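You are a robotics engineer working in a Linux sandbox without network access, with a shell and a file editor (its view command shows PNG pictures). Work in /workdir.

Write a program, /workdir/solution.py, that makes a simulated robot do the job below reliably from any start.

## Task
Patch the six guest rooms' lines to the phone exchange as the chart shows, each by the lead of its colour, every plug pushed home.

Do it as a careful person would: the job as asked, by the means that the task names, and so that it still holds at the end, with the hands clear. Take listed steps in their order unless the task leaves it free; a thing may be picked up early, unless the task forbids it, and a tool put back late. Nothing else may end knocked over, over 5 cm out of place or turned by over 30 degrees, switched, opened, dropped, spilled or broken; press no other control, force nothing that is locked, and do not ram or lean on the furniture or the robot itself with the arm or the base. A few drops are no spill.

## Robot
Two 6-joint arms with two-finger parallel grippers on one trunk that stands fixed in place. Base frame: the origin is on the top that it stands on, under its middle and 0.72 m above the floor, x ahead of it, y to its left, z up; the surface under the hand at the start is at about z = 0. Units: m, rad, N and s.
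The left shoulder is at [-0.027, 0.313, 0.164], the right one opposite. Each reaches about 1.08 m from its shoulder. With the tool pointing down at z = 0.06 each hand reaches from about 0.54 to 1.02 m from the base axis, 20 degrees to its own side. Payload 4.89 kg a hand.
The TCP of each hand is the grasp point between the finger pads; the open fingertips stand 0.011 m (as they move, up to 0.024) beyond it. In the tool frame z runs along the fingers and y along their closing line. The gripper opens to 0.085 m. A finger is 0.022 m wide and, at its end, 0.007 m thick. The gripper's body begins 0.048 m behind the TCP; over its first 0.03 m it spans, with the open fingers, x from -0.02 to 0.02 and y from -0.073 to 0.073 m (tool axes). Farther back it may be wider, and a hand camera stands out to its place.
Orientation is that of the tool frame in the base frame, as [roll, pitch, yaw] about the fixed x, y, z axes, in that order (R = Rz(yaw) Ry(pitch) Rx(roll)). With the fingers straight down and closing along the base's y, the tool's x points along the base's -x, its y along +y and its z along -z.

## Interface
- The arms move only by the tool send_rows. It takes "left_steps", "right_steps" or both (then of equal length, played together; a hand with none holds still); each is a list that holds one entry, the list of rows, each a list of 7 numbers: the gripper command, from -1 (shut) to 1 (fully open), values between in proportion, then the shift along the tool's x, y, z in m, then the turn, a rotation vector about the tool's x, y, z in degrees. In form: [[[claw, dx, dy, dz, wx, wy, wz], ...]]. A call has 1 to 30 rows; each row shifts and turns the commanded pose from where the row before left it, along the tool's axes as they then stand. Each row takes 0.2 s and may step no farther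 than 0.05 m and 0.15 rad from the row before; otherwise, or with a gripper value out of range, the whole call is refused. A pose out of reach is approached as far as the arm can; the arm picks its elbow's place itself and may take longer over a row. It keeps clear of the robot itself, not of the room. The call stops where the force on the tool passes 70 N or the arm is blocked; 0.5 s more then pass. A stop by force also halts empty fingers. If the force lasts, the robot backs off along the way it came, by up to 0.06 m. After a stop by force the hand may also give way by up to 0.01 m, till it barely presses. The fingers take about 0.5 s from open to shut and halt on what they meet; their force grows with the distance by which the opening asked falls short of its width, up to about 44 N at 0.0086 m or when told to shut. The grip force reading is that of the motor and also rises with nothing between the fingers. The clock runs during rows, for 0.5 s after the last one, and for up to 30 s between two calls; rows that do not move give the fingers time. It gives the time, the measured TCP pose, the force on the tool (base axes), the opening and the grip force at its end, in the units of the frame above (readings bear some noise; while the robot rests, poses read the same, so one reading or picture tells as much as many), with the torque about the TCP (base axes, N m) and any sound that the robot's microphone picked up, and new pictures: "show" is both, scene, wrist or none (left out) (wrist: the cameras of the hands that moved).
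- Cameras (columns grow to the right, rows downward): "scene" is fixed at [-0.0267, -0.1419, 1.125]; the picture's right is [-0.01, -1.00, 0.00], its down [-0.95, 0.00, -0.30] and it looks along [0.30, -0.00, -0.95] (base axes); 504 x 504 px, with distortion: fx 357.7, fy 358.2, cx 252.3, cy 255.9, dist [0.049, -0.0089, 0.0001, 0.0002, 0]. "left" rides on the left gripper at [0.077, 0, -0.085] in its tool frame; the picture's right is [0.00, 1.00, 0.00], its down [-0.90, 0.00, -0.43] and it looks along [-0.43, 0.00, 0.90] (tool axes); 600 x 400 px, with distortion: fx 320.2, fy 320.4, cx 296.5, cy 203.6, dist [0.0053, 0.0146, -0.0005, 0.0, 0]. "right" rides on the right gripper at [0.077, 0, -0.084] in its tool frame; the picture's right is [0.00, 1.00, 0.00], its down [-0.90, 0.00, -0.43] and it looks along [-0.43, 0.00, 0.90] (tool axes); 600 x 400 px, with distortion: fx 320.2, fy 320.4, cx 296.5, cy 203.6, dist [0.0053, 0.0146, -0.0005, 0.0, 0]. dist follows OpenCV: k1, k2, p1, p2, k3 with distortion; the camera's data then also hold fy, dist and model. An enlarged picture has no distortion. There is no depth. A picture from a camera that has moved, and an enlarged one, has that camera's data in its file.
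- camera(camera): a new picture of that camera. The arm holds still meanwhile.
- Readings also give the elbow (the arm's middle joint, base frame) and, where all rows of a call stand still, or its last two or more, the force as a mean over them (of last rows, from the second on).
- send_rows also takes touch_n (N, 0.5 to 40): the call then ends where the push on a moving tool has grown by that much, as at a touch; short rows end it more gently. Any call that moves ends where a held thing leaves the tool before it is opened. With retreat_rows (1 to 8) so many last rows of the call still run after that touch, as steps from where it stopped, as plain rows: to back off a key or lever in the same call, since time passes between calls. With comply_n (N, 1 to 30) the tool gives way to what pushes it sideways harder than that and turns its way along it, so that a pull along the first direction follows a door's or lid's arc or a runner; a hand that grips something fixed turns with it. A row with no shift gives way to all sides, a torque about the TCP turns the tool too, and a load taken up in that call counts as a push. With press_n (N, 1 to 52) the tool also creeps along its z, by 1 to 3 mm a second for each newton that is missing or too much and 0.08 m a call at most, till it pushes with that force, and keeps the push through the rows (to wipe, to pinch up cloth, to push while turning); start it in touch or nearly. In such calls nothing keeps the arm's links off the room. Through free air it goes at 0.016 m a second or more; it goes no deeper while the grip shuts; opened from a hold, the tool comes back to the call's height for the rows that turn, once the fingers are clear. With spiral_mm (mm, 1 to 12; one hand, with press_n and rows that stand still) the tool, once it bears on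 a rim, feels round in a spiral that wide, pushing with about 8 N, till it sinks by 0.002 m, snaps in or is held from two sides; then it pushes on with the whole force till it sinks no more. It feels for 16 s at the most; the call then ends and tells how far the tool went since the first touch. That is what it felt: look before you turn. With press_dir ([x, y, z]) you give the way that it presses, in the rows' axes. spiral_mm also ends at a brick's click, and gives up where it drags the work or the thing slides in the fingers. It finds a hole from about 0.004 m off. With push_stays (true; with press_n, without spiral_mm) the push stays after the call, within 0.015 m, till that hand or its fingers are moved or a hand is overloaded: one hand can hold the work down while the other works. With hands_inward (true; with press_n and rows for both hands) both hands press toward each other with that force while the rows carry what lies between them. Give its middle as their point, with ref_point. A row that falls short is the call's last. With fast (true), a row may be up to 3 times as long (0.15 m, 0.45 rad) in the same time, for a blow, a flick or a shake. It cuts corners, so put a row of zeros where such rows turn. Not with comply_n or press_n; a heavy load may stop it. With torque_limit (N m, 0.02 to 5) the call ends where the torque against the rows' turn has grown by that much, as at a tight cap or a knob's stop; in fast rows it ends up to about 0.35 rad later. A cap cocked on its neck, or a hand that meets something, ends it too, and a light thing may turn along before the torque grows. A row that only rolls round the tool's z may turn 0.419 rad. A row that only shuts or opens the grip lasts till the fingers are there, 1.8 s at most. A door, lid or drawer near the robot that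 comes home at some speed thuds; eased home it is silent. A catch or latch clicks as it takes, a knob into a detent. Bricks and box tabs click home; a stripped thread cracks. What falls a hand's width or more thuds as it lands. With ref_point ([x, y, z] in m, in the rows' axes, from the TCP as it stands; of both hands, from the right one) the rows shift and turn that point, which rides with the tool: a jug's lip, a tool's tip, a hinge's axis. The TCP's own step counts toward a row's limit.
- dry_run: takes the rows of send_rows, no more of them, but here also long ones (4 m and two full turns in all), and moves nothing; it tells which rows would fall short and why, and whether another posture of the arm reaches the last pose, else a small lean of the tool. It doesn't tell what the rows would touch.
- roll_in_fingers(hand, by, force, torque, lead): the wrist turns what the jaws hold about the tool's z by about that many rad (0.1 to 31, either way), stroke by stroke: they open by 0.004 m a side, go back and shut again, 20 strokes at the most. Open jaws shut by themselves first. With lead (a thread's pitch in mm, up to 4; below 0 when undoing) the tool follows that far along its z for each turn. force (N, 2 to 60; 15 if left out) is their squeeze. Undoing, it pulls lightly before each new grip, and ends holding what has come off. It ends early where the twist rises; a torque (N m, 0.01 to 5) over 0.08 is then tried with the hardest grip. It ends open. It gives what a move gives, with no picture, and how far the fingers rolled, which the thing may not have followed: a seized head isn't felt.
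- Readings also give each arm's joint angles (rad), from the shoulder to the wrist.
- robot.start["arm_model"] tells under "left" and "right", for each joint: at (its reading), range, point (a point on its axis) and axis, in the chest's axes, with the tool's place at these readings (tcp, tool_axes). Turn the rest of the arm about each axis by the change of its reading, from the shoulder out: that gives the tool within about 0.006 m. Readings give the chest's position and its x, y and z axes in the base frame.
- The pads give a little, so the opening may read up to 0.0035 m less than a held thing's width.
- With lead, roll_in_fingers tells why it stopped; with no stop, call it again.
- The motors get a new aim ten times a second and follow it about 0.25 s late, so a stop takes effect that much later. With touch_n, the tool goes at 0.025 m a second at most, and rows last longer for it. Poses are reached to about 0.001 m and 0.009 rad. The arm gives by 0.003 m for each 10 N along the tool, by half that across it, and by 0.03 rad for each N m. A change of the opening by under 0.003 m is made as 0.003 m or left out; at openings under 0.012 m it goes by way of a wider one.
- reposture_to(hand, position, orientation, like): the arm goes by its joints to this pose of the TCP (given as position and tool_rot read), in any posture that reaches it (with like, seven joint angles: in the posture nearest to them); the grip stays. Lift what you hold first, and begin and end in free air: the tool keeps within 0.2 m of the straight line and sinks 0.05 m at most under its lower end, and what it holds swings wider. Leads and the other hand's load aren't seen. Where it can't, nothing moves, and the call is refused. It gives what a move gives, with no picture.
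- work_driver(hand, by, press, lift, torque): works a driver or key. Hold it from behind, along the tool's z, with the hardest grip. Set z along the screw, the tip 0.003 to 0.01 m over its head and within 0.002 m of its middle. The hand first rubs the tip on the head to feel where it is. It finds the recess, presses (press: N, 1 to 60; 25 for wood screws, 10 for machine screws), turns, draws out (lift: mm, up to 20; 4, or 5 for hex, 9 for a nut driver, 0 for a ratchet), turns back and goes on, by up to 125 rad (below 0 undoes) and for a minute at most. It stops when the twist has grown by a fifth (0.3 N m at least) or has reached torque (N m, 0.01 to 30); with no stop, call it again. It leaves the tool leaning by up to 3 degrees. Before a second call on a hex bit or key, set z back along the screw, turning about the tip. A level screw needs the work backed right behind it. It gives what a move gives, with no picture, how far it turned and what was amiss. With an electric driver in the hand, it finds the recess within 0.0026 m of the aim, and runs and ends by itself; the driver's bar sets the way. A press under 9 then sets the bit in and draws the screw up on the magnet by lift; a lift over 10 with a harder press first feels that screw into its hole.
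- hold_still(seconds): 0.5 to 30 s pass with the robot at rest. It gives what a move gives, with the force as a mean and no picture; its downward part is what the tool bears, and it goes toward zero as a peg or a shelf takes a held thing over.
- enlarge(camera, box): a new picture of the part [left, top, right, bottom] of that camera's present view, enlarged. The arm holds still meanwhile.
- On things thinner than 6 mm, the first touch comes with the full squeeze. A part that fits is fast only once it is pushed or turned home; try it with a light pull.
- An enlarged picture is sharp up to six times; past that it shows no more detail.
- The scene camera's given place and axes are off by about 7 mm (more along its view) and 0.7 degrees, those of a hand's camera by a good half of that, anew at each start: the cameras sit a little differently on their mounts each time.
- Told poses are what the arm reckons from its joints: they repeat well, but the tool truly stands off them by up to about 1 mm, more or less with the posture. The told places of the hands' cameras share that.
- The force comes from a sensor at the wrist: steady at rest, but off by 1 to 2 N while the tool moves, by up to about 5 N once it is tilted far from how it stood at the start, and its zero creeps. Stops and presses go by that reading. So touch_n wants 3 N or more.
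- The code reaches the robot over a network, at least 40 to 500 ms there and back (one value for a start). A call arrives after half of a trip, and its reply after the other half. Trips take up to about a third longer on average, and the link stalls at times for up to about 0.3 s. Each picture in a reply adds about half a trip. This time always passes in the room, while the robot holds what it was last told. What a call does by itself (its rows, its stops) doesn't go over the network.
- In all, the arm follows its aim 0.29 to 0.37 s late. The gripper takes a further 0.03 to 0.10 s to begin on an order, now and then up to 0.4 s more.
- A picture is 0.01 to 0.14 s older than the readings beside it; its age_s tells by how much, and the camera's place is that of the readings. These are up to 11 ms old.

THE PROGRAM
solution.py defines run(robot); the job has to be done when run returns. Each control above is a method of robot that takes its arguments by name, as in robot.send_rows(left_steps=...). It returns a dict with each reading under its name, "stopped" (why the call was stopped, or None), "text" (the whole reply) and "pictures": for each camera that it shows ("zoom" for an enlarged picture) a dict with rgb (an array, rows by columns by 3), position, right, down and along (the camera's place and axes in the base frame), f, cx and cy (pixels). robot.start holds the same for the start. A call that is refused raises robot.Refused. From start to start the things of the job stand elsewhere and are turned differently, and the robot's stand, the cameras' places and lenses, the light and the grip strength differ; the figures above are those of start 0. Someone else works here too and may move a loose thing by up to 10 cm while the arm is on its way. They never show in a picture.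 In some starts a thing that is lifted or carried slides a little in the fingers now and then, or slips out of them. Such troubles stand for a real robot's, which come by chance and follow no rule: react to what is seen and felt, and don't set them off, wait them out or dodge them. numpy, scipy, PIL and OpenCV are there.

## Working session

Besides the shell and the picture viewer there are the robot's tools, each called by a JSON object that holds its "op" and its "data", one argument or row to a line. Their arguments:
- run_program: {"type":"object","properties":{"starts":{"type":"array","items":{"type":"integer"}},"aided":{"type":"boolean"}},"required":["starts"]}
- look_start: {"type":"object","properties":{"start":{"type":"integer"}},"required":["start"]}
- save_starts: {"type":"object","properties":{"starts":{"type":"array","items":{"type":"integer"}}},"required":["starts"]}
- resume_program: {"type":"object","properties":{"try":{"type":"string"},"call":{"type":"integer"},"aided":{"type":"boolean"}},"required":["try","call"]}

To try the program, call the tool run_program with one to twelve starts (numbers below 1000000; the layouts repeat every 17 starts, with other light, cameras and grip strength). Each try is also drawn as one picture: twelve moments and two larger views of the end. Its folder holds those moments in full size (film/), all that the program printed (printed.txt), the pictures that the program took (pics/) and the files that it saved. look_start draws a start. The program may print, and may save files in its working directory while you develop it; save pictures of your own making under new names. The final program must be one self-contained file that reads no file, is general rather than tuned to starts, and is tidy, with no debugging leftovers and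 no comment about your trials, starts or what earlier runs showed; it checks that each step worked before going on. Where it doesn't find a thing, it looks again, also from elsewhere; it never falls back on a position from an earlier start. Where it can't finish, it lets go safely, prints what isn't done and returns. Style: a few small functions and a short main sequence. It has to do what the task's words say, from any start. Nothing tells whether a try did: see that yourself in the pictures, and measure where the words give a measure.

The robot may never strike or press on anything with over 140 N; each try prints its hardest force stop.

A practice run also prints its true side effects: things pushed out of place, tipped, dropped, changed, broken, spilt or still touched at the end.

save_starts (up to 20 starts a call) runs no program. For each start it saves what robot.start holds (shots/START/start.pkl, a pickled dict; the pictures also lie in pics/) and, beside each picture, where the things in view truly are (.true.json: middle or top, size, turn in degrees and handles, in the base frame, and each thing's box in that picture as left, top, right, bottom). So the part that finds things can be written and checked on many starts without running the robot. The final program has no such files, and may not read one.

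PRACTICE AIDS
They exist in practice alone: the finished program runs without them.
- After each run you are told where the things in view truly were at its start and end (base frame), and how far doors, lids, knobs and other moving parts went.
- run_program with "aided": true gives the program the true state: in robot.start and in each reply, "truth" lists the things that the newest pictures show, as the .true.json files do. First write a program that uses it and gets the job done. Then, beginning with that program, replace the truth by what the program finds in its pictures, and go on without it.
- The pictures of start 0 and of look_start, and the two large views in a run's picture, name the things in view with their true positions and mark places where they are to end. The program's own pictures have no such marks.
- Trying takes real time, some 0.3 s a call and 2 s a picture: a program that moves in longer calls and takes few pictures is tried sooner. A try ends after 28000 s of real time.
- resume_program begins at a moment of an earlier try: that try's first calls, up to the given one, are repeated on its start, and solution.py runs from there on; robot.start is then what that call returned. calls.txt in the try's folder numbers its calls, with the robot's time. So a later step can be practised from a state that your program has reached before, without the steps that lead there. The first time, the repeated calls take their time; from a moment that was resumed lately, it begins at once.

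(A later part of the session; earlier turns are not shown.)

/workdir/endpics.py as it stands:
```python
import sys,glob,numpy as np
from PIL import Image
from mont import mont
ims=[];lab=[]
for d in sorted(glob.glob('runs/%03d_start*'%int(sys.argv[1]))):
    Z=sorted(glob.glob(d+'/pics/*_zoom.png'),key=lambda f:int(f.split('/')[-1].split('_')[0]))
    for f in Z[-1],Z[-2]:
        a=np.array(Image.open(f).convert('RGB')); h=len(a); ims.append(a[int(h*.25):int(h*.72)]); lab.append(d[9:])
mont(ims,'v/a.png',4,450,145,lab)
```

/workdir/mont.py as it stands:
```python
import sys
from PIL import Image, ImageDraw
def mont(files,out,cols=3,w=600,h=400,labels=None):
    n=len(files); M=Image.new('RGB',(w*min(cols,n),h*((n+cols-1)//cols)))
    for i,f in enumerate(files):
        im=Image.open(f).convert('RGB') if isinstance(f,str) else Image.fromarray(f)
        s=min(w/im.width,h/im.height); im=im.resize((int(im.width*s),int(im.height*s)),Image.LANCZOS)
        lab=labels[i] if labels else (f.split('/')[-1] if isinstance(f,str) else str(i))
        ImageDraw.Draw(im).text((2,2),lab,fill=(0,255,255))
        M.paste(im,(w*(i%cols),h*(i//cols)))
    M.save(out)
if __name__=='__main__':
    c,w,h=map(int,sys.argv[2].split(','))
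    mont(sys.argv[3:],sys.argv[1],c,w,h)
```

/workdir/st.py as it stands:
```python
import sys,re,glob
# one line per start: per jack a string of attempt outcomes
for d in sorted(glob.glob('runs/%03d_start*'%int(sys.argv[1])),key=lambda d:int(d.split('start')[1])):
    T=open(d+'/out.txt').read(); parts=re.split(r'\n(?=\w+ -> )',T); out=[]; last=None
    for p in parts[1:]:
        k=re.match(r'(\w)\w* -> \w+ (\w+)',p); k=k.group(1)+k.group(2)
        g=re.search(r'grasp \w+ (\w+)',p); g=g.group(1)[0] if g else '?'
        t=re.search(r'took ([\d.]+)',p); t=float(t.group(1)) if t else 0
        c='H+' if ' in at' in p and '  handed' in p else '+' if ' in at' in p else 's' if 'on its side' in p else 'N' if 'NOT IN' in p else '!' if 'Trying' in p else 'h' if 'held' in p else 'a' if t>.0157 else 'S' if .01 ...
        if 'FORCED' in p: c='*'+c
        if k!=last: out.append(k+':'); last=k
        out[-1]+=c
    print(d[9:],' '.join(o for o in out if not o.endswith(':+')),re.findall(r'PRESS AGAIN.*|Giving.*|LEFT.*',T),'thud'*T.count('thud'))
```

{"op": "run_program", "data": {
  "starts": [352,353,354,351,343,346,348,341,340,342,344,345]
}}

```text
start 352: the program ran to its end; ended at 1092 s after 663 calls; force stops 0; side effects: none; picture: runs/043_start352/film.png
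truly, at the start (base frame, m): red patch lead middle [0.343, -0.278, 0.003]; red phone plug middle [0.453, -0.213, 0.007], turned -70.0 degrees; red phone plug middle [0.462, -0.247, 0.007], turned -63.0 degrees; yellow patch lead middle [0.433, 0.529, 0.003]; yellow phone plug middle [0.52, 0.494, 0.007], turned -69.0 degrees; yellow phone plug middle [0.532, 0.462, 0.007], turned -69.0 degrees; green patch lead middle [0.373, -0.102, 0.003]; green phone plug middle [0.496, -0.067, 0.007], turned -92.0 degrees; green phone plug middle [0.495, -0.101, 0.007], turned -92.0 degrees; blue patch lead middle [0.171, 0.558, 0.003]; blue phone plug middle [0.296, 0.544, 0.007], turned -104.0 degrees; white patch lead middle [0.257, -0.322, 0.004]; white phone plug middle [0.374, -0.276, 0.007], turned -77.0 degrees; white phone plug middle [0.381, -0.301, 0.007], turned -73.0 degrees; purple patch lead middle [0.328, 0.483, 0.003]; purple phone plug middle [0.455, 0.49, 0.007], turned -106.0 degrees
truly, at the end (base frame, m): red patch lead middle [0.209, 0.221, 0.019]; red phone plug middle [0.294, 0.087, 0.03], turned -91.0 degrees; red phone plug middle [0.295, 0.357, 0.03], turned -90.0 degrees; yellow patch lead middle [0.218, 0.231, 0.018]; yellow phone plug middle [0.295, 0.321, 0.03], turned -90.0 degrees; yellow phone plug middle [0.295, 0.123, 0.03], turned -90.0 degrees; green patch lead middle [0.237, 0.132, 0.021]; green phone plug middle [0.295, 0.285, 0.03], turned -89.0 degrees; green phone plug middle [0.294, -0.021, 0.03], turned -92.0 degrees; blue patch lead middle [0.195, 0.149, 0.014]; blue phone plug middle [0.294, 0.051, 0.03], turned -90.0 degrees; blue phone plug middle [0.295, 0.249, 0.03], turned -89.0 degrees; white patch lead middle [0.192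, 0.078, 0.017]; white phone plug middle [0.295, 0.213, 0.03], turned -90.0 degrees; white phone plug middle [0.294, -0.057, 0.03], turned -90.0 degrees; purple patch lead middle [0.191, 0.1, 0.011]

start 353: the program ran to its end; ended at 887 s after 564 calls; force stops 0; side effects: none; picture: runs/043_start353/film.png
truly, at the start (base frame, m): red patch lead middle [0.353, -0.294, 0.008]; red phone plug middle [0.47, -0.256, 0.007], turned -80.0 degrees; red phone plug middle [0.476, -0.29, 0.007], turned -80.0 degrees; yellow phone plug middle [0.373, 0.488, 0.007], turned -105.0 degrees; yellow phone plug middle [0.364, 0.455, 0.007], turned -105.0 degrees; green patch lead middle [0.252, -0.291, 0.003]; green phone plug middle [0.377, -0.281, 0.007], turned -93.0 degrees; green phone plug middle [0.375, -0.315, 0.007], turned -93.0 degrees; blue patch lead middle [0.389, 0.316, 0.003]; blue phone plug middle [0.515, 0.319, 0.007], turned -96.0 degrees; blue phone plug middle [0.511, 0.285, 0.007], turned -96.0 degrees; white patch lead middle [0.34, -0.356, 0.003]; white phone plug middle [0.464, -0.337, 0.007], turned -89.0 degrees; white phone plug middle [0.465, -0.371, 0.007], turned -89.0 degrees; purple patch lead middle [0.218, 0.281, 0.003]; purple phone plug middle [0.339, 0.314, 0.007], turned -83.0 degrees
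truly, at the end (base frame, m): red patch lead middle [0.201, 0.07, 0.028]; red phone plug middle [0.294, -0.062, 0.03], turned -92.0 degrees; red phone plug middle [0.294, 0.207, 0.03], turned -89.0 degrees; yellow patch lead middle [0.196, 0.073, 0.012]; yellow phone plug middle [0.294, -0.027, 0.03], turned -90.0 degrees; yellow phone plug middle [0.294, 0.171, 0.03], turned -89.0 degrees; green patch lead middle [0.203, -0.023, 0.02]; green phone plug middle [0.294, -0.171, 0.03], turned -91.0 degrees; green phone plug middle [0.294, 0.135, 0.03], turned -90.0 degrees; blue patch lead middle [0.195, 0.001, 0.014]; blue phone plug middle [0.294, -0.099, 0.03], turned -91.0 degrees; blue phone plug middle [0.294, 0.099, 0.03], turned -89.0 degrees; white patch lead middle [0.216, -0.07, 0.019]; white phone plug middle [0.294, -0.207, 0.03], turned -91.0 degrees; white phone plug middle [0.294, 0.063, 0.03], turned -90.0 degrees; purple patch lead middle [0.19, -0.051, 0.012]

start 354: the program ran to its end; ended at 971 s after 622 calls; force stops 0; side effects: none; picture: runs/043_start354/film.png
truly, at the start (base frame, m): red patch lead middle [0.35, -0.543, 0.003]; red phone plug middle [0.472, -0.521, 0.007], turned -83.0 degrees; red phone plug middle [0.476, -0.555, 0.007], turned -83.0 degrees; yellow patch lead middle [0.25, 0.28, 0.003]; yellow phone plug middle [0.374, 0.303, 0.007], turned -87.0 degrees; yellow phone plug middle [0.376, 0.269, 0.007], turned -87.0 degrees; green patch lead middle [0.357, -0.424, 0.003]; green phone plug middle [0.483, -0.421, 0.007], turned -96.0 degrees; green phone plug middle [0.479, -0.455, 0.007], turned -96.0 degrees; blue patch lead middle [0.354, 0.248, 0.003]; blue phone plug middle [0.475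, 0.268, 0.007], turned -124.0 degrees; blue phone plug middle [0.456, 0.24, 0.007], turned -124.0 degrees; white patch lead middle [0.152, -0.654, 0.003]; white phone plug middle [0.258, -0.586, 0.007], turned -65.0 degrees; white phone plug middle [0.273, -0.617, 0.007], turned -65.0 degrees; purple patch lead middle [0.297, 0.146, 0.003]
truly, at the end (base frame, m): red patch lead middle [0.208, -0.08, 0.021]; red phone plug middle [0.294, -0.213, 0.03], turned -90.0 degrees; red phone plug middle [0.294, 0.057, 0.03], turned -90.0 degrees; yellow patch lead middle [0.197, -0.078, 0.012]; yellow phone plug middle [0.294, -0.177, 0.03], turned -90.0 degrees; yellow phone plug middle [0.294, 0.021, 0.03], turned -90.0 degrees; green patch lead middle [0.233, -0.163, 0.023]; green phone plug middle [0.294, -0.015, 0.03], turned -90.0 degrees; green phone plug middle [0.294, -0.32, 0.03], turned -92.0 degrees; blue patch lead middle [0.203, -0.165, 0.016]; blue phone plug middle [0.294, -0.249, 0.03], turned -90.0 degrees; blue phone plug middle [0.294, -0.051, 0.03], turned -90.0 degrees; white patch lead middle [0.211, -0.221, 0.019]; white phone plug middle [0.294, -0.357, 0.03], turned -91.0 degrees; white phone plug middle [0.294, -0.087, 0.03], turned -90.0 degrees; purple patch lead middle [0.19, -0.203, 0.011]

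start 351: the program ran to its end; ended at 1375 s after 925 calls; force stops 0; side effects: none; picture: runs/043_start351/film.png
truly, at the start (base frame, m): red patch lead middle [0.253, -0.238, 0.003]; red phone plug middle [0.374, -0.211, 0.007], turned -81.0 degrees; red phone plug middle [0.379, -0.245, 0.007], turned -81.0 degrees; yellow patch lead middle [0.281, 0.539, 0.003]; yellow phone plug middle [0.403, 0.569, 0.007], turned -84.0 degrees; yellow phone plug middle [0.407, 0.535, 0.007], turned -84.0 degrees; green patch lead middle [0.042, -0.121, 0.003]; green phone plug middle [0.167, -0.107, 0.007], turned -91.0 degrees; green phone plug middle [0.166, -0.141, 0.007], turned -91.0 degrees; blue patch lead middle [0.311, 0.488, 0.004]; blue phone plug middle [0.438, 0.5, 0.007], turned -88.0 degrees; blue phone plug middle [0.433, 0.466, 0.007], turned -90.0 degrees; white patch lead middle [0.16, -0.286, 0.003]; white phone plug middle [0.284, -0.264, 0.007], turned -87.0 degrees; white phone plug middle [0.285, -0.298, 0.007], turned -87.0 degrees; purple patch lead middle [0.287, 0.425, 0.003]
truly, at the end (base frame, m): red patch lead middle [0.107, 0.216, 0.031]; red phone plug middle [0.194, 0.087, 0.03], turned -90.0 degrees; red phone plug middle [0.195, 0.357, 0.03], turned -90.0 degrees; yellow patch lead middle [0.124, 0.232, 0.02]; yellow phone plug middle [0.194, 0.321, 0.03], turned -90.0 degrees; yellow phone plug middle [0.193, 0.123, 0.03], turned -92.0 degrees; green patch lead middle [0.13, 0.132, 0.028]; green phone plug middle [0.194, -0.021, 0.03], turned -91.0 degrees; green phone plug middle [0.195, 0.285, 0.03], turned -90.0 degrees; blue patch lead middle [0.086, 0.155, 0.009]; blue phone plug middle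 [0.194, 0.249, 0.03], turned -89.0 degrees; blue phone plug middle [0.194, 0.051, 0.03], turned -89.0 degrees; white patch lead middle [0.101, 0.078, 0.026]; white phone plug middle [0.194, -0.057, 0.03], turned -91.0 degrees; white phone plug middle [0.194, 0.213, 0.031], turned -90.0 degrees; purple patch lead middle [0.111, 0.136, 0.019]

start 343: the program ran to its end; ended at 1020 s after 606 calls; force stops 0; side effects: none; picture: runs/043_start343/film.png
truly, at the start (base frame, m): red patch lead middle [0.218, -0.208, 0.003]; red phone plug middle [0.344, -0.206, 0.007], turned -97.0 degrees; red phone plug middle [0.34, -0.24, 0.007], turned -97.0 degrees; yellow patch lead middle [0.182, 0.61, 0.003]; yellow phone plug middle [0.306, 0.63, 0.007], turned -89.0 degrees; yellow phone plug middle [0.307, 0.596, 0.007], turned -89.0 degrees; green patch lead middle [0.257, -0.092, 0.003]; green phone plug middle [0.378, -0.126, 0.007], turned -114.0 degrees; green phone plug middle [0.364, -0.158, 0.007], turned -114.0 degrees; blue patch lead middle [0.4, 0.409, 0.003]; blue phone plug middle [0.522, 0.438, 0.007], turned -84.0 degrees; blue phone plug middle [0.526, 0.405, 0.007], turned -84.0 degrees; white patch lead middle [0.372, -0.269, 0.003]; white phone plug middle [0.497, -0.254, 0.007], turned -91.0 degrees; white phone plug middle [0.496, -0.288, 0.007], turned -91.0 degrees; purple patch lead middle [0.258, 0.524, 0.003]
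truly, at the end (base frame, m): red patch lead middle [0.212, 0.222, 0.022]; red phone plug middle [0.294, 0.087, 0.03], turned -90.0 degrees; red phone plug middle [0.295, 0.357, 0.03], turned -90.0 degrees; yellow patch lead middle [0.194, 0.22, 0.011]; yellow phone plug middle [0.294, 0.123, 0.03], turned -90.0 degrees; yellow phone plug middle [0.295, 0.321, 0.03], turned -89.0 degrees; green patch lead middle [0.232, 0.133, 0.022]; green phone plug middle [0.295, 0.285, 0.03], turned -90.0 degrees; green phone plug middle [0.294, -0.021, 0.03], turned -91.0 degrees; blue patch lead middle [0.181, 0.15, 0.013]; blue phone plug middle [0.295, 0.249, 0.03], turned -90.0 degrees; blue phone plug middle [0.294, 0.051, 0.03], turned -90.0 degrees; white patch lead middle [0.21, 0.078, 0.02]; white phone plug middle [0.294, -0.057, 0.03], turned -90.0 degrees; white phone plug middle [0.294, 0.213, 0.03], turned -90.0 degrees; purple patch lead middle [0.189, 0.097, 0.011]

start 346: the program ran to its end; ended at 1019 s after 577 calls; force stops 0; side effects: none; picture: runs/043_start346/film.png
truly, at the start (base frame, m): red patch lead middle [0.388, -0.096, 0.033]; red phone plug middle [0.503, -0.1, 0.007], turned -99.0 degrees; red phone plug middle [0.498, -0.133, 0.007], turned -98.0 degrees; yellow patch lead middle [0.389, 0.487, 0.003]; yellow phone plug middle [0.496, 0.531, 0.007], turned -57.0 degrees; yellow phone plug middle [0.515, 0.503, 0.007], turned -57.0 degrees; green patch lead middle [0.298, -0.194, 0.003]; green phone plug middle [0.413, -0.142, 0.007], turned -73.0 degrees; green phone plug middle [0.423, -0.175, 0.007], turned -73.0 degrees; blue patch lead middle [0.296, 0.534, 0.003]; blue phone plug middle [0.418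, 0.564, 0.007], turned -84.0 degrees; blue phone plug middle [0.421, 0.53, 0.007], turned -84.0 degrees; white patch lead middle [0.293, -0.373, 0.003]; white phone plug middle [0.387, -0.29, 0.007], turned -56.0 degrees; white phone plug middle [0.406, -0.318, 0.007], turned -56.0 degrees; purple patch lead middle [0.282, 0.445, 0.003]
truly, at the end (base frame, m): red patch lead middle [0.22, 0.223, 0.018]; red phone plug middle [0.294, 0.087, 0.03], turned -90.0 degrees; red phone plug middle [0.294, 0.357, 0.03], turned -90.0 degrees; yellow patch lead middle [0.21, 0.209, 0.013]; yellow phone plug middle [0.294, 0.123, 0.03], turned -90.0 degrees; yellow phone plug middle [0.294, 0.321, 0.03], turned -90.0 degrees; green patch lead middle [0.206, 0.129, 0.021]; green phone plug middle [0.294, -0.021, 0.03], turned -91.0 degrees; green phone plug middle [0.294, 0.285, 0.03], turned -90.0 degrees; blue patch lead middle [0.192, 0.153, 0.014]; blue phone plug middle [0.294, 0.051, 0.03], turned -90.0 degrees; blue phone plug middle [0.294, 0.249, 0.03], turned -89.0 degrees; white patch lead middle [0.208, 0.078, 0.021]; white phone plug middle [0.294, -0.057, 0.03], turned -91.0 degrees; white phone plug middle [0.294, 0.213, 0.03], turned -90.0 degrees; purple patch lead middle [0.2, 0.091, 0.015]

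start 348: the program ran to its end; ended at 1172 s after 643 calls; force stops 0; side effects: none; picture: runs/043_start348/film.png
truly, at the start (base frame, m): red patch lead middle [0.239, -0.545, 0.003]; red phone plug middle [0.356, -0.498, 0.007], turned -76.0 degrees; red phone plug middle [0.364, -0.531, 0.007], turned -76.0 degrees; yellow patch lead middle [0.21, 0.264, 0.003]; yellow phone plug middle [0.319, 0.327, 0.007], turned -68.0 degrees; yellow phone plug middle [0.332, 0.295, 0.007], turned -68.0 degrees; green patch lead middle [0.407, -0.377, 0.003]; green phone plug middle [0.515, -0.327, 0.007], turned -115.0 degrees; green phone plug middle [0.501, -0.357, 0.007], turned -115.0 degrees; blue patch lead middle [0.151, 0.163, 0.004]; blue phone plug middle [0.258, 0.237, 0.007], turned -58.0 degrees; blue phone plug middle [0.259, 0.212, 0.007], turned -51.0 degrees; white patch lead middle [0.424, -0.519, 0.005]; white phone plug middle [0.527, -0.449, 0.007], turned -63.0 degrees; white phone plug middle [0.542, -0.48, 0.007], turned -63.0 degrees; purple patch lead middle [0.233, 0.126, 0.003]
truly, at the end (base frame, m): red patch lead middle [0.209, -0.083, 0.024]; red phone plug middle [0.294, -0.213, 0.03], turned -90.0 degrees; red phone plug middle [0.294, 0.057, 0.03], turned -90.0 degrees; yellow patch lead middle [0.197, -0.078, 0.013]; yellow phone plug middle [0.294, -0.177, 0.03], turned -90.0 degrees; yellow phone plug middle [0.294, 0.021, 0.03], turned -90.0 degrees; green patch lead middle [0.239, -0.183, 0.029]; green phone plug middle [0.294, -0.015, 0.03], turned -90.0 degrees; green phone plug middle [0.294, -0.321, 0.03], turned -90.0 degrees; blue patch lead middle [0.197, -0.15, 0.012]; blue phone plug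 middle [0.294, -0.249, 0.03], turned -90.0 degrees; blue phone plug middle [0.294, -0.051, 0.03], turned -90.0 degrees; white patch lead middle [0.207, -0.226, 0.021]; white phone plug middle [0.294, -0.357, 0.03], turned -91.0 degrees; white phone plug middle [0.294, -0.087, 0.03], turned -90.0 degrees; purple patch lead middle [0.205, -0.219, 0.018]

start 341: the program ran to its end; ended at 1087 s after 604 calls; force stops 0; side effects: none; picture: runs/043_start341/film.png
truly, at the start (base frame, m): red patch lead middle [0.341, -0.225, 0.003]; red phone plug middle [0.465, -0.242, 0.007], turned -105.0 degrees; red phone plug middle [0.456, -0.274, 0.007], turned -105.0 degrees; yellow patch lead middle [0.385, 0.519, 0.007]; yellow phone plug middle [0.509, 0.521, 0.007], turned -95.0 degrees; yellow phone plug middle [0.505, 0.487, 0.007], turned -95.0 degrees; green patch lead middle [0.36, -0.156, 0.003]; green phone plug middle [0.481, -0.121, 0.007], turned -82.0 degrees; green phone plug middle [0.486, -0.155, 0.007], turned -82.0 degrees; blue patch lead middle [0.295, 0.534, 0.003]; blue phone plug middle [0.421, 0.519, 0.007], turned -100.0 degrees; blue phone plug middle [0.411, 0.491, 0.007], turned -100.0 degrees; white patch lead middle [0.189, -0.312, 0.003]; white phone plug middle [0.311, -0.342, 0.007], turned -112.0 degrees; white phone plug middle [0.299, -0.374, 0.007], turned -112.0 degrees; purple patch lead middle [0.283, 0.461, 0.003]
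truly, at the end (base frame, m): red patch lead middle [0.209, 0.171, 0.024]; red phone plug middle [0.294, 0.037, 0.03], turned -91.0 degrees; red phone plug middle [0.295, 0.307, 0.03], turned -90.0 degrees; yellow patch lead middle [0.203, 0.169, 0.015]; yellow phone plug middle [0.294, 0.073, 0.03], turned -90.0 degrees; yellow phone plug middle [0.294, 0.271, 0.03], turned -89.0 degrees; green patch lead middle [0.21, 0.082, 0.021]; green phone plug middle [0.294, -0.071, 0.03], turned -91.0 degrees; green phone plug middle [0.295, 0.235, 0.03], turned -90.0 degrees; blue patch lead middle [0.195, 0.101, 0.014]; blue phone plug middle [0.294, 0.001, 0.03], turned -90.0 degrees; blue phone plug middle [0.294, 0.199, 0.03], turned -90.0 degrees; white patch lead middle [0.21, 0.028, 0.021]; white phone plug middle [0.294, -0.107, 0.03], turned -91.0 degrees; white phone plug middle [0.295, 0.163, 0.03], turned -90.0 degrees; purple patch lead middle [0.195, 0.043, 0.015]

start 340: the program ran to its end; ended at 1133 s after 610 calls; force stops 0; side effects: none; picture: runs/043_start340/film.png
truly, at the start (base frame, m): red patch lead middle [0.367, -0.47, 0.003]; red phone plug middle [0.491, -0.455, 0.007], turned -94.0 degrees; red phone plug middle [0.489, -0.489, 0.007], turned -94.0 degrees; yellow patch lead middle [0.204, 0.278, 0.003]; yellow phone plug middle [0.317, 0.334, 0.007], turned -72.0 degrees; yellow phone plug middle [0.327, 0.301, 0.007], turned -72.0 degrees; green patch lead middle [0.234, -0.487, 0.003]; green phone plug middle [0.343, -0.423, 0.007], turned -72.0 degrees; green phone plug middle [0.356, -0.455, 0.007], turned -67.0 degrees; blue patch lead middle [0.371, 0.198, 0.003]; blue phone plug middle [0.475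, 0.265, 0.007], turned -58.0 degrees; blue phone plug middle [0.493, 0.236, 0.007], turned -58.0 degrees; white patch lead middle [0.22, -0.561, 0.004]; white phone plug middle [0.338, -0.614, 0.007], turned -122.0 degrees; white phone plug middle [0.314, -0.639, 0.007], turned -116.0 degrees; purple patch lead middle [0.186, 0.111, 0.003]
truly, at the end (base frame, m): red patch lead middle [0.205, -0.078, 0.023]; red phone plug middle [0.294, -0.213, 0.03], turned -90.0 degrees; red phone plug middle [0.294, 0.057, 0.03], turned -90.0 degrees; yellow patch lead middle [0.196, -0.078, 0.014]; yellow phone plug middle [0.294, -0.177, 0.03], turned -90.0 degrees; yellow phone plug middle [0.294, 0.021, 0.03], turned -90.0 degrees; green patch lead middle [0.223, -0.165, 0.029]; green phone plug middle [0.294, -0.015, 0.03], turned 90.0 degrees; green phone plug middle [0.294, -0.321, 0.03], turned -91.0 degrees; blue patch lead middle [0.196, -0.15, 0.012]; blue phone plug middle [0.294, -0.249, 0.03], turned -90.0 degrees; blue phone plug middle [0.294, -0.051, 0.03], turned -90.0 degrees; white patch lead middle [0.202, -0.224, 0.02]; white phone plug middle [0.294, -0.357, 0.03], turned -91.0 degrees; white phone plug middle [0.294, -0.087, 0.03], turned -89.0 degrees; purple patch lead middle [0.203, -0.217, 0.018]

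start 342: the program ran to its end; ended at 967 s after 542 calls; force stops 0; side effects: none; picture: runs/043_start342/film.png
truly, at the start (base frame, m): red patch lead middle [0.343, -0.238, 0.003]; red phone plug middle [0.463, -0.274, 0.007], turned -115.0 degrees; red phone plug middle [0.449, -0.305, 0.007], turned -115.0 degrees; yellow patch lead middle [0.399, 0.466, 0.003]; yellow phone plug middle [0.517, 0.489, 0.007], turned -75.0 degrees; yellow phone plug middle [0.526, 0.456, 0.007], turned -75.0 degrees; green patch lead middle [0.363, -0.203, 0.005]; green phone plug middle [0.474, -0.161, 0.007], turned -124.0 degrees; green phone plug middle [0.455, -0.189, 0.007], turned -124.0 degrees; blue patch lead middle [0.33, 0.385, 0.003]; blue phone plug middle [0.438, 0.434, 0.007], turned -57.0 degrees; blue phone plug middle [0.456, 0.405, 0.007], turned -57.0 degrees; white patch lead middle [0.235, -0.326, 0.003]; white phone plug middle [0.357, -0.359, 0.007], turned -113.0 degrees; white phone plug middle [0.344, -0.39, 0.007], turned -113.0 degrees; purple patch lead middle [0.258, 0.333, 0.003]
truly, at the end (base frame, m): red patch lead middle [0.204, 0.119, 0.023]; red phone plug middle [0.294, -0.013, 0.03], turned -90.0 degrees; red phone plug middle [0.295, 0.257, 0.03], turned -90.0 degrees; yellow patch lead middle [0.196, 0.125, 0.013]; yellow phone plug middle [0.294, 0.023, 0.03], turned -90.0 degrees; yellow phone plug middle [0.295, 0.221, 0.03], turned -89.0 degrees; green patch lead middle [0.245, 0.039, 0.034]; green phone plug middle [0.294, -0.121, 0.03], turned -91.0 degrees; green phone plug middle [0.294, 0.185, 0.03], turned -90.0 degrees; blue patch lead middle [0.217, 0.089, 0.012]; blue phone plug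 middle [0.294, -0.049, 0.03], turned -90.0 degrees; blue phone plug middle [0.294, 0.149, 0.03], turned -89.0 degrees; white patch lead middle [0.212, -0.023, 0.017]; white phone plug middle [0.294, -0.157, 0.03], turned -90.0 degrees; white phone plug middle [0.294, 0.113, 0.03], turned -89.0 degrees; purple patch lead middle [0.19, -0.004, 0.012]

start 344: the program ran to its end; ended at 1081 s after 602 calls; force stops 0; side effects: none; picture: runs/043_start344/film.png
truly, at the start (base frame, m): red patch lead middle [0.401, -0.49, 0.003]; red phone plug middle [0.525, -0.479, 0.007], turned -121.0 degrees; red phone plug middle [0.508, -0.508, 0.007], turned -121.0 degrees; yellow patch lead middle [0.375, 0.269, 0.003]; yellow phone plug middle [0.494, 0.279, 0.007], turned -79.0 degrees; yellow phone plug middle [0.501, 0.246, 0.007], turned -80.0 degrees; green patch lead middle [0.261, -0.39, 0.003]; green phone plug middle [0.377, -0.439, 0.007], turned -121.0 degrees; green phone plug middle [0.36, -0.468, 0.007], turned -121.0 degrees; blue patch lead middle [0.243, 0.2, 0.004]; blue phone plug middle [0.365, 0.243, 0.007], turned -79.0 degrees; blue phone plug middle [0.363, 0.209, 0.007], turned -74.0 degrees; white patch lead middle [0.182, -0.699, 0.003]; white phone plug middle [0.269, -0.608, 0.007], turned -51.0 degrees; white phone plug middle [0.29, -0.635, 0.007], turned -51.0 degrees; purple patch lead middle [0.152, 0.159, 0.004]
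truly, at the end (base frame, m): red patch lead middle [0.214, -0.076, 0.022]; red phone plug middle [0.294, -0.213, 0.03], turned -91.0 degrees; red phone plug middle [0.294, 0.057, 0.03], turned -90.0 degrees; yellow patch lead middle [0.197, -0.08, 0.012]; yellow phone plug middle [0.294, -0.177, 0.03], turned -91.0 degrees; yellow phone plug middle [0.294, 0.021, 0.03], turned -89.0 degrees; green patch lead middle [0.236, -0.169, 0.028]; green phone plug middle [0.294, -0.321, 0.03], turned -91.0 degrees; green phone plug middle [0.294, -0.015, 0.03], turned 90.0 degrees; blue patch lead middle [0.199, -0.152, 0.017]; blue phone plug middle [0.294, -0.249, 0.03], turned -90.0 degrees; blue phone plug middle [0.294, -0.051, 0.03], turned -89.0 degrees; white patch lead middle [0.21, -0.22, 0.02]; white phone plug middle [0.294, -0.357, 0.03], turned -91.0 degrees; white phone plug middle [0.294, -0.087, 0.029], turned -90.0 degrees; purple patch lead middle [0.195, -0.195, 0.013]

start 345: the program ran to its end; ended at 1153 s after 594 calls; force stops 0; side effects: none; picture: runs/043_start345/film.png
truly, at the start (base frame, m): red patch lead middle [0.365, -0.203, 0.007]; red phone plug middle [0.489, -0.202, 0.007], turned -96.0 degrees; red phone plug middle [0.485, -0.236, 0.007], turned -96.0 degrees; yellow patch lead middle [0.411, 0.509, 0.009]; yellow phone plug middle [0.532, 0.475, 0.007], turned -115.0 degrees; yellow phone plug middle [0.517, 0.444, 0.007], turned -115.0 degrees; green patch lead middle [0.241, -0.17, 0.003]; green phone plug middle [0.354, -0.175, 0.007], turned -74.0 degrees; blue patch lead middle [0.293, 0.475, 0.004]; blue phone plug middle [0.402, 0.538, 0.007], turned -68.0 degrees; blue phone plug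 middle [0.414, 0.506, 0.007], turned -67.0 degrees; white patch lead middle [0.18, -0.275, 0.003]; purple patch lead middle [0.392, 0.438, 0.003]; purple phone plug middle [0.5, 0.373, 0.007], turned -129.0 degrees; purple phone plug middle [0.479, 0.347, 0.007], turned -129.0 degrees; patch chart middle [0.545, 0.059, 0.133], turned -92.0 degrees
truly, at the end (base frame, m): red patch lead middle [0.22, 0.22, 0.025]; red phone plug middle [0.294, 0.357, 0.03], turned 90.0 degrees; red phone plug middle [0.294, 0.087, 0.03], turned -90.0 degrees; yellow patch lead middle [0.195, 0.223, 0.013]; yellow phone plug middle [0.294, 0.123, 0.03], turned -90.0 degrees; yellow phone plug middle [0.294, 0.321, 0.03], turned -89.0 degrees; green patch lead middle [0.205, 0.13, 0.023]; green phone plug middle [0.294, -0.021, 0.03], turned -91.0 degrees; green phone plug middle [0.294, 0.285, 0.03], turned -90.0 degrees; blue patch lead middle [0.195, 0.151, 0.016]; blue phone plug middle [0.294, 0.051, 0.03], turned -90.0 degrees; blue phone plug middle [0.294, 0.249, 0.03], turned -89.0 degrees; white patch lead middle [0.213, 0.079, 0.024]; white phone plug middle [0.294, -0.057, 0.03], turned -91.0 degrees; white phone plug middle [0.294, 0.213, 0.03], turned -89.0 degrees; purple patch lead middle [0.193, 0.11, 0.016]
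```

```bash
cd /workdir; python3 st.py 43; python3 endpics.py 43
```

```text
start340 r111:P+ g113:sS+ ['LEFT [] 610 1132.7'] 
start341 pD:H+ yA:P+ b114:C+ g113:C+ ['LEFT [] 604 1087.3'] 
start342  ['LEFT [] 542 966.9'] 
start343 b114:h+ bC:P+ g113:!+ ['LEFT [] 606 1019.6'] 
start344 b114:C+ g113:hH+ ['LEFT [] 602 1081.2'] 
start345 yA:P+ r111:P+ ['LEFT [] 594 1152.7'] 
start346 pD:H+ r111:P+ ['LEFT [] 577 1018.5'] 
start348 b114:C+ rB:CsH+ r111:P+ ['LEFT [] 643 1172.0'] 
start351 b114:++ y112:+R!C!CCC!!+ ['LEFT [] 925 1375.2'] 
start352 p116:P+ w115:!CC+ ['LEFT [] 663 1092.1'] 
start353 r111:P+ ['LEFT [] 564 886.6'] 
start354 g113:CR+ ['LEFT [] 622 971.2'] 
```

```bash
cd /workdir && cat st.py; python3 lg.py 43_351; python3 lg.py 43_352; python3 lg.py 43_343
```

```text
import sys,re,glob
# one line per start: per jack a string of attempt outcomes
for d in sorted(glob.glob('runs/%03d_start*'%int(sys.argv[1])),key=lambda d:int(d.split('start')[1])):
    T=open(d+'/out.txt').read(); parts=re.split(r'\n(?=\w+ -> )',T); out=[]; last=None
    for p in parts[1:]:
        k=re.match(r'(\w)\w* -> \w+ (\w+)',p); k=k.group(1)+k.group(2)
        g=re.search(r'grasp \w+ (\w+)',p); g=g.group(1)[0] if g else '?'
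        t=re.search(r'took ([\d.]+)',p); t=float(t.group(1)) if t else 0
        c='H+' if ' in at' in p and '  handed' in p else '+' if ' in at' in p else 's' if 'on its side' in p else 'N' if 'NOT IN' in p else '!' if 'Trying' in p else 'h' if 'held' in p else 'a' if t>.0157 else 'S' if .012<t<.01445 else g.upper()
        if 'FORCED' in p: c='*'+c
        if k!=last: out.append(k+':'); last=k
        out[-1]+=c
    print(d[9:],' '.join(o for o in out if not o.endswith(':+')),re.findall(r'PRESS AGAIN.*|Giving.*|LEFT.*',T),'thud'*T.count('thud'))
== runs/043_start351
yellow>112@454 | right relay 0.86 [-71 120 7] [30 0 0] 0.02 | took 0.0147 41.6 | lay 2.8 0 [-103 10 7] -10
yellow>112@508 | right direct 0.82 [-72 23 7] [-17 7 0] 0.026 | took 0.0152 41.5 | !! 523 touch | T: the lead did not come up in the fingers.
yellow>112@530 | right cord 0.00 [-163 61 3] [-10 0 0] 0.018 | took 0.0023 41.9 | lay 0.7 0 [-110 -18 7] -40
yellow>112@554 | right relay 0.63 [-42 -16 11] [-42 -11 20] 0.02 | took 0.0163 42.1 | !! 575 touch | T: the lead did not come up in the fingers.
yellow>112@581 | right cord 0.00 [-175 60 3] [-7 0 0] 0.018 | took 0.0028 42.2 | hoist 0.16 [-132 37 158]
yellow>112@601 | left cord 0.00 [-207 57 6] [34 -12 0] 0.018 | took 0.0028 41.9 | hoist 0.18 [-159 25 176]
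yellow>112@647 | left cord 0.00 [-224 23 3] [-42 0 0] 0.018 | took 0.0028 41.2 | hoist 0.18 [-166 9 181] | !! 668 touch 
yellow>112@673 | right direct 0.79 [-69 -2 7] [-62 7 0] 0.026 | took 0.0152 41.5 | !! 687 touch | !! 690 touch | T: the lead did not come up in the fingers.
yellow>112@694 | right direct 0.78 [-60 -10 7] [-66 7 -0] 0.026 | took 0.0147 42.1 | !! 713 touch | !! 717 touch | T: the lead did not come up in the fingers.
LEFT [] 925 1375.2
== runs/043_start352
purple>116@289 | left pin 0.89 [172 336 7] [-4 0 0] 0.018 | took 0.0116 31.5 | lay 0.3 0 [153 406 7] 26
white>115@530 | right direct 0.61 [-70 -129 7] [32 0 0] 0.026 | !! 558 touch | T: something is in the way of the fingers.
white>115@559 | right cord 0.00 [-190 -216 3] [38 0 0] 0.018 | took 0.0032 31.9 | hoist 0.17 [-134 -213 162]
white>115@575 | right cord 0.65 [-83 -161 3] [24 0 0] 0.018 | took 0.0028 31.9 | lay 1.3 0 [-43 -298 7] -46
LEFT [] 663 1092.1
== runs/043_start343
blue>114@335 | left direct 0.90 [214 254 7] [6 0 0] 0.02 | took 0.0148 36.0 | held -0.31 x -0.1 z -1.2 pitch -11.1 gap 0.0148 | lay 5.7 0 [310 299 7] 16 TIPPED
blue>C@380 | left pin 0.87 [12 282 7] [45 0 0] 0.026 | took 0.0116 35.3 | lay 0.5 0 [12 324 7] 55
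green>113@450 | right direct 0.94 [-47 -224 7] [-45 0 10] 0.02 | took 0.0152 35.8 | !! 461 the held thing left the tool; the commanded pose is now the measured one'] | !! 464 touch | T: the lead did not come up in the fingers.
LEFT [] 606 1019.6
```

View /workdir/v/a.png

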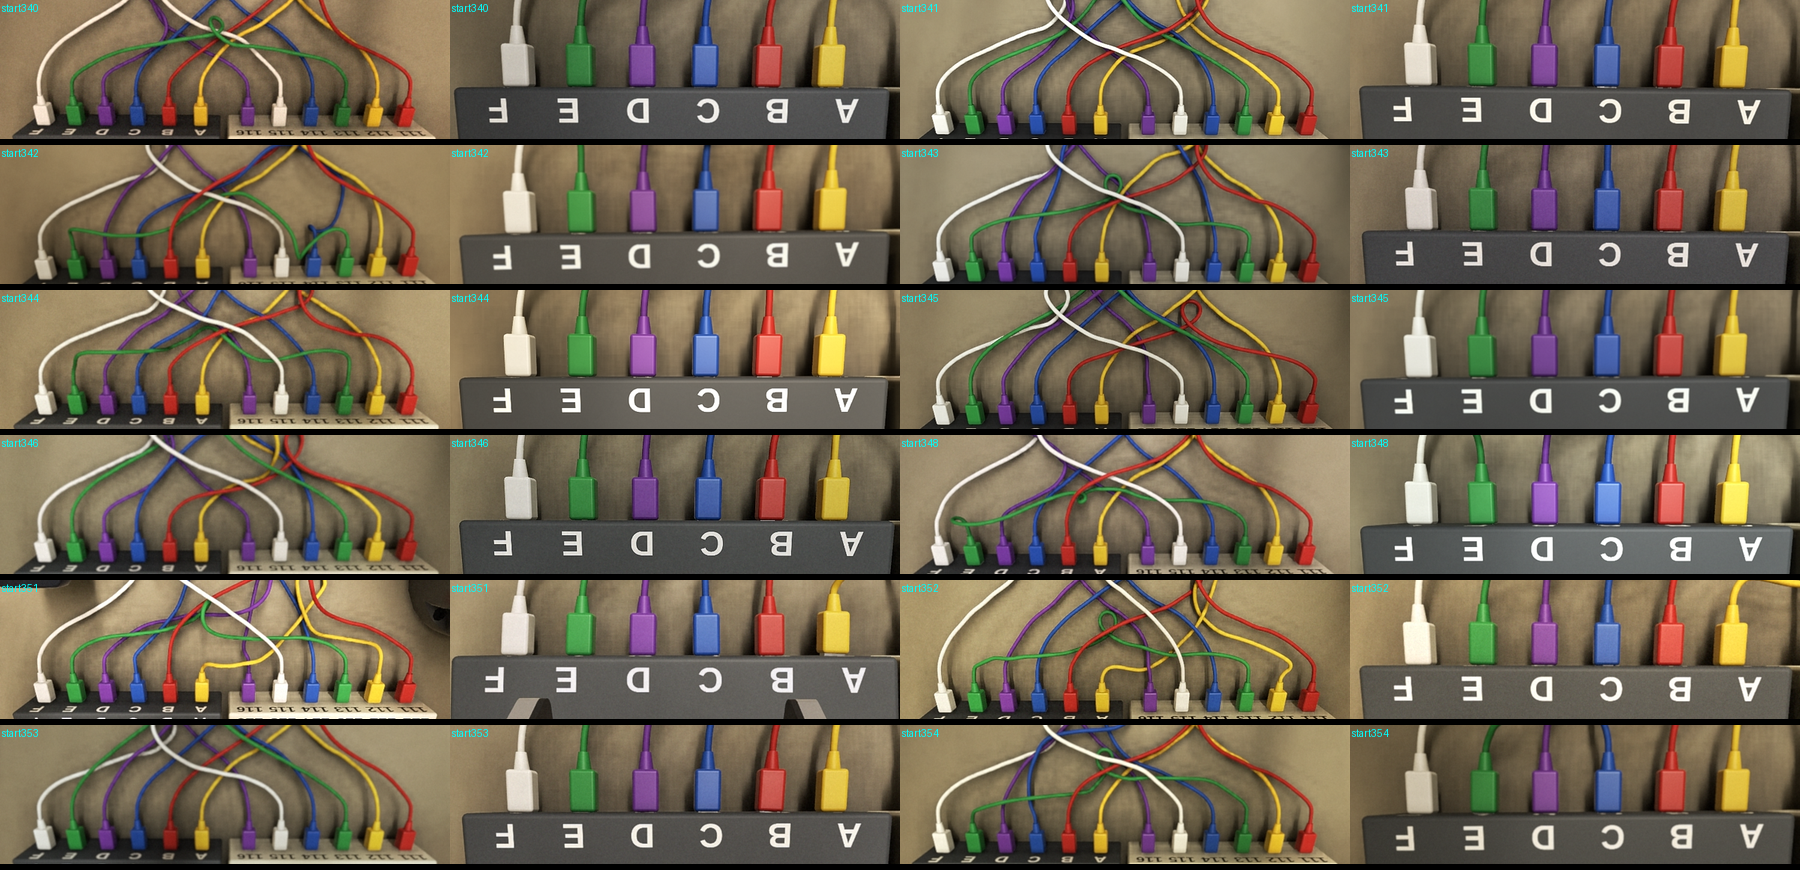

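```bash
cd /workdir && python3 lg.py 43_351 -a | cut -c1-260; grep breaks runs/043_start351/out.txt; cat sv.py; python3 sv.py 5,390 43_351:200-730
```

```text
== runs/043_start351
purple>116@324 | left direct 0.90 [194 237 7] [-11 0 0] 0.02 | took 0.0152 41.7 | held 0.34 x 0.0 z 0.0 pitch 0.7 gap 0.0147 | in at 0.0 0.0
purple>D@348 | left direct 0.91 [115 244 7] [2 0 0] 0.026 | took 0.0152 41.8 | draw -0.11 0.36 0.34 | held 0.86 x -0.0 z 0.3 pitch 0.0 gap 0.0147 | in at 0.0 0.0
blue>114@375 | left direct 0.87 [220 318 7] [0 0 0] 0.02 | took 0.0147 41.8 | tow [-95 -260 85] | held 0.90 x -1.3 z 0.9 pitch 0.3 gap 0.0147 | in at 0.0 0.0 | OTHER JACK
blue>114@401 | right direct 0.91 [-47 85 7] [30 0 0] 0.026 | took 0.0152 41.8 | held 0.57 x 0.5 z 0.0 pitch 0.7 gap 0.0152 | in at 0.0 0.0
yellow>112@426 | left direct 0.88 [193 385 7] [6 0 0] 0.02 | took 0.0147 41.9 | tow [-95 -260 85] | held 0.99 x -0.7 z 0.3 pitch 0.1 gap 0.0147 | in at 0.0 0.0 | OTHER JACK
yellow>112@454 | right relay 0.86 [-71 120 7] [30 0 0] 0.02 | took 0.0147 41.6 | lay 2.8 0 [-103 10 7] -10
yellow>112@508 | right direct 0.82 [-72 23 7] [-17 7 0] 0.026 | took 0.0152 41.5 | !! 523 touch | T: the lead did not come up in the fingers.
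yellow>112@530 | right cord 0.00 [-163 61 3] [-10 0 0] 0.018 | took 0.0023 41.9 | lay 0.7 0 [-110 -18 7] -40
yellow>112@554 | right relay 0.63 [-42 -16 11] [-42 -11 20] 0.02 | took 0.0163 42.1 | !! 575 touch | T: the lead did not come up in the fingers.
yellow>112@581 | right cord 0.00 [-175 60 3] [-7 0 0] 0.018 | took 0.0028 42.2 | hoist 0.16 [-132 37 158]
yellow>112@601 | left cord 0.00 [-207 57 6] [34 -12 0] 0.018 | took 0.0028 41.9 | hoist 0.18 [-159 25 176]
yellow>112@647 | left cord 0.00 [-224 23 3] [-42 0 0] 0.018 | took 0.0028 41.2 | hoist 0.18 [-166 9 181] | !! 668 touch 
yellow>112@673 | right direct 0.79 [-69 -2 7] [-62 7 0] 0.026 | took 0.0152 41.5 | !! 687 touch | !! 690 touch | T: the lead did not come up in the fingers.
yellow>112@694 | right direct 0.78 [-60 -10 7] [-66 7 -0] 0.026 | took 0.0147 42.1 | !! 713 touch | !! 717 touch | T: the lead did not come up in the fingers.
yellow>112@720 | right direct 0.73 [-96 -28 7] [49 0 0] 0.026 | took 0.0196 41.0 | rock 22 0.0205 | rock -22 0.0147 | held -0.10 x 5.5 z 0.2 pitch 8.9 gap 0.0152 | in at 0.0 0.0
green>E@753 | right direct 0.93 [-47 -257 7] [-2 7 0] 0.02 | took 0.0147 42.2 | held 0.62 x -0.6 z -0.7 pitch 0.3 gap 0.0147 | in at 0.0 0.0
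green>113@776 | right direct 0.95 [-33 -292 7] [-17 15 -0] 0.026 | took 0.0152 41.9 | held 0.41 x 0.0 z 0.0 pitch 0.0 gap 0.0147 | in at 0.0 0.0
red>B@800 | right direct 0.94 [163 -361 7] [9 0 0] 0.02 | took 0.0147 41.3 | held 0.90 x -0.2 z -0.5 pitch 0.4 gap 0.0147 | in at 0.0 0.0
red>111@824 | right direct 0.79 [-39 -330 9] [123 -15 10] 0.02 | took 0.0152 41.7 | held 0.88 x -0.8 z 0.9 pitch -0.3 gap 0.0152 | in at 0.0 0.0
white>F@855 | right direct 0.92 [73 -413 7] [2 0 0] 0.02 | took 0.0152 42.1 | held 0.77 x 0.2 z -1.1 pitch -1.0 gap 0.0147 | in at 0.0 0.0
white>115@879 | left direct 0.95 [-49 -427 7] [-47 0 0] 0.026 | took 0.0147 41.9 | held 0.11 x 0.2 z -2.7 pitch -1.8 gap 0.0147 | in at 0.0 0.0 | LEFT [] 925 1375.2
breaks {'red': 0.0, 'yellow': 0.0, 'green': 0.0, 'blue': 0.0, 'purple': 0.0, 'white': 0.0}
from devlib import *
# surveys only: sv.py cols,w run:a-b[/step]
o=sys.argv[1].split(','); ims=[]; lab=[]
for a in sys.argv[2:]:
    r,ns=a.split(':'); r=f"runs/{int(r.split('_')[0]):03d}_start{r.split('_')[1]}"; ns,st=(ns.split('/')+['1'])[:2]
    R=[(int(x.split('-')[0]),int(x.split('-')[-1])) for x in ns.split(',')]
    for l in [l for l in pics(r,'survey') if any(x<=l['n']<=y for x,y in R)][::int(st)]:
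        ims.append(l['pic']['rgb']); lab.append(f"{r[14:]} {l['n']}")
mont(ims,'v/a.png',int(o[0]),int(o[1]),int(o[1])*2//3,lab); print(len(ims))
22
```

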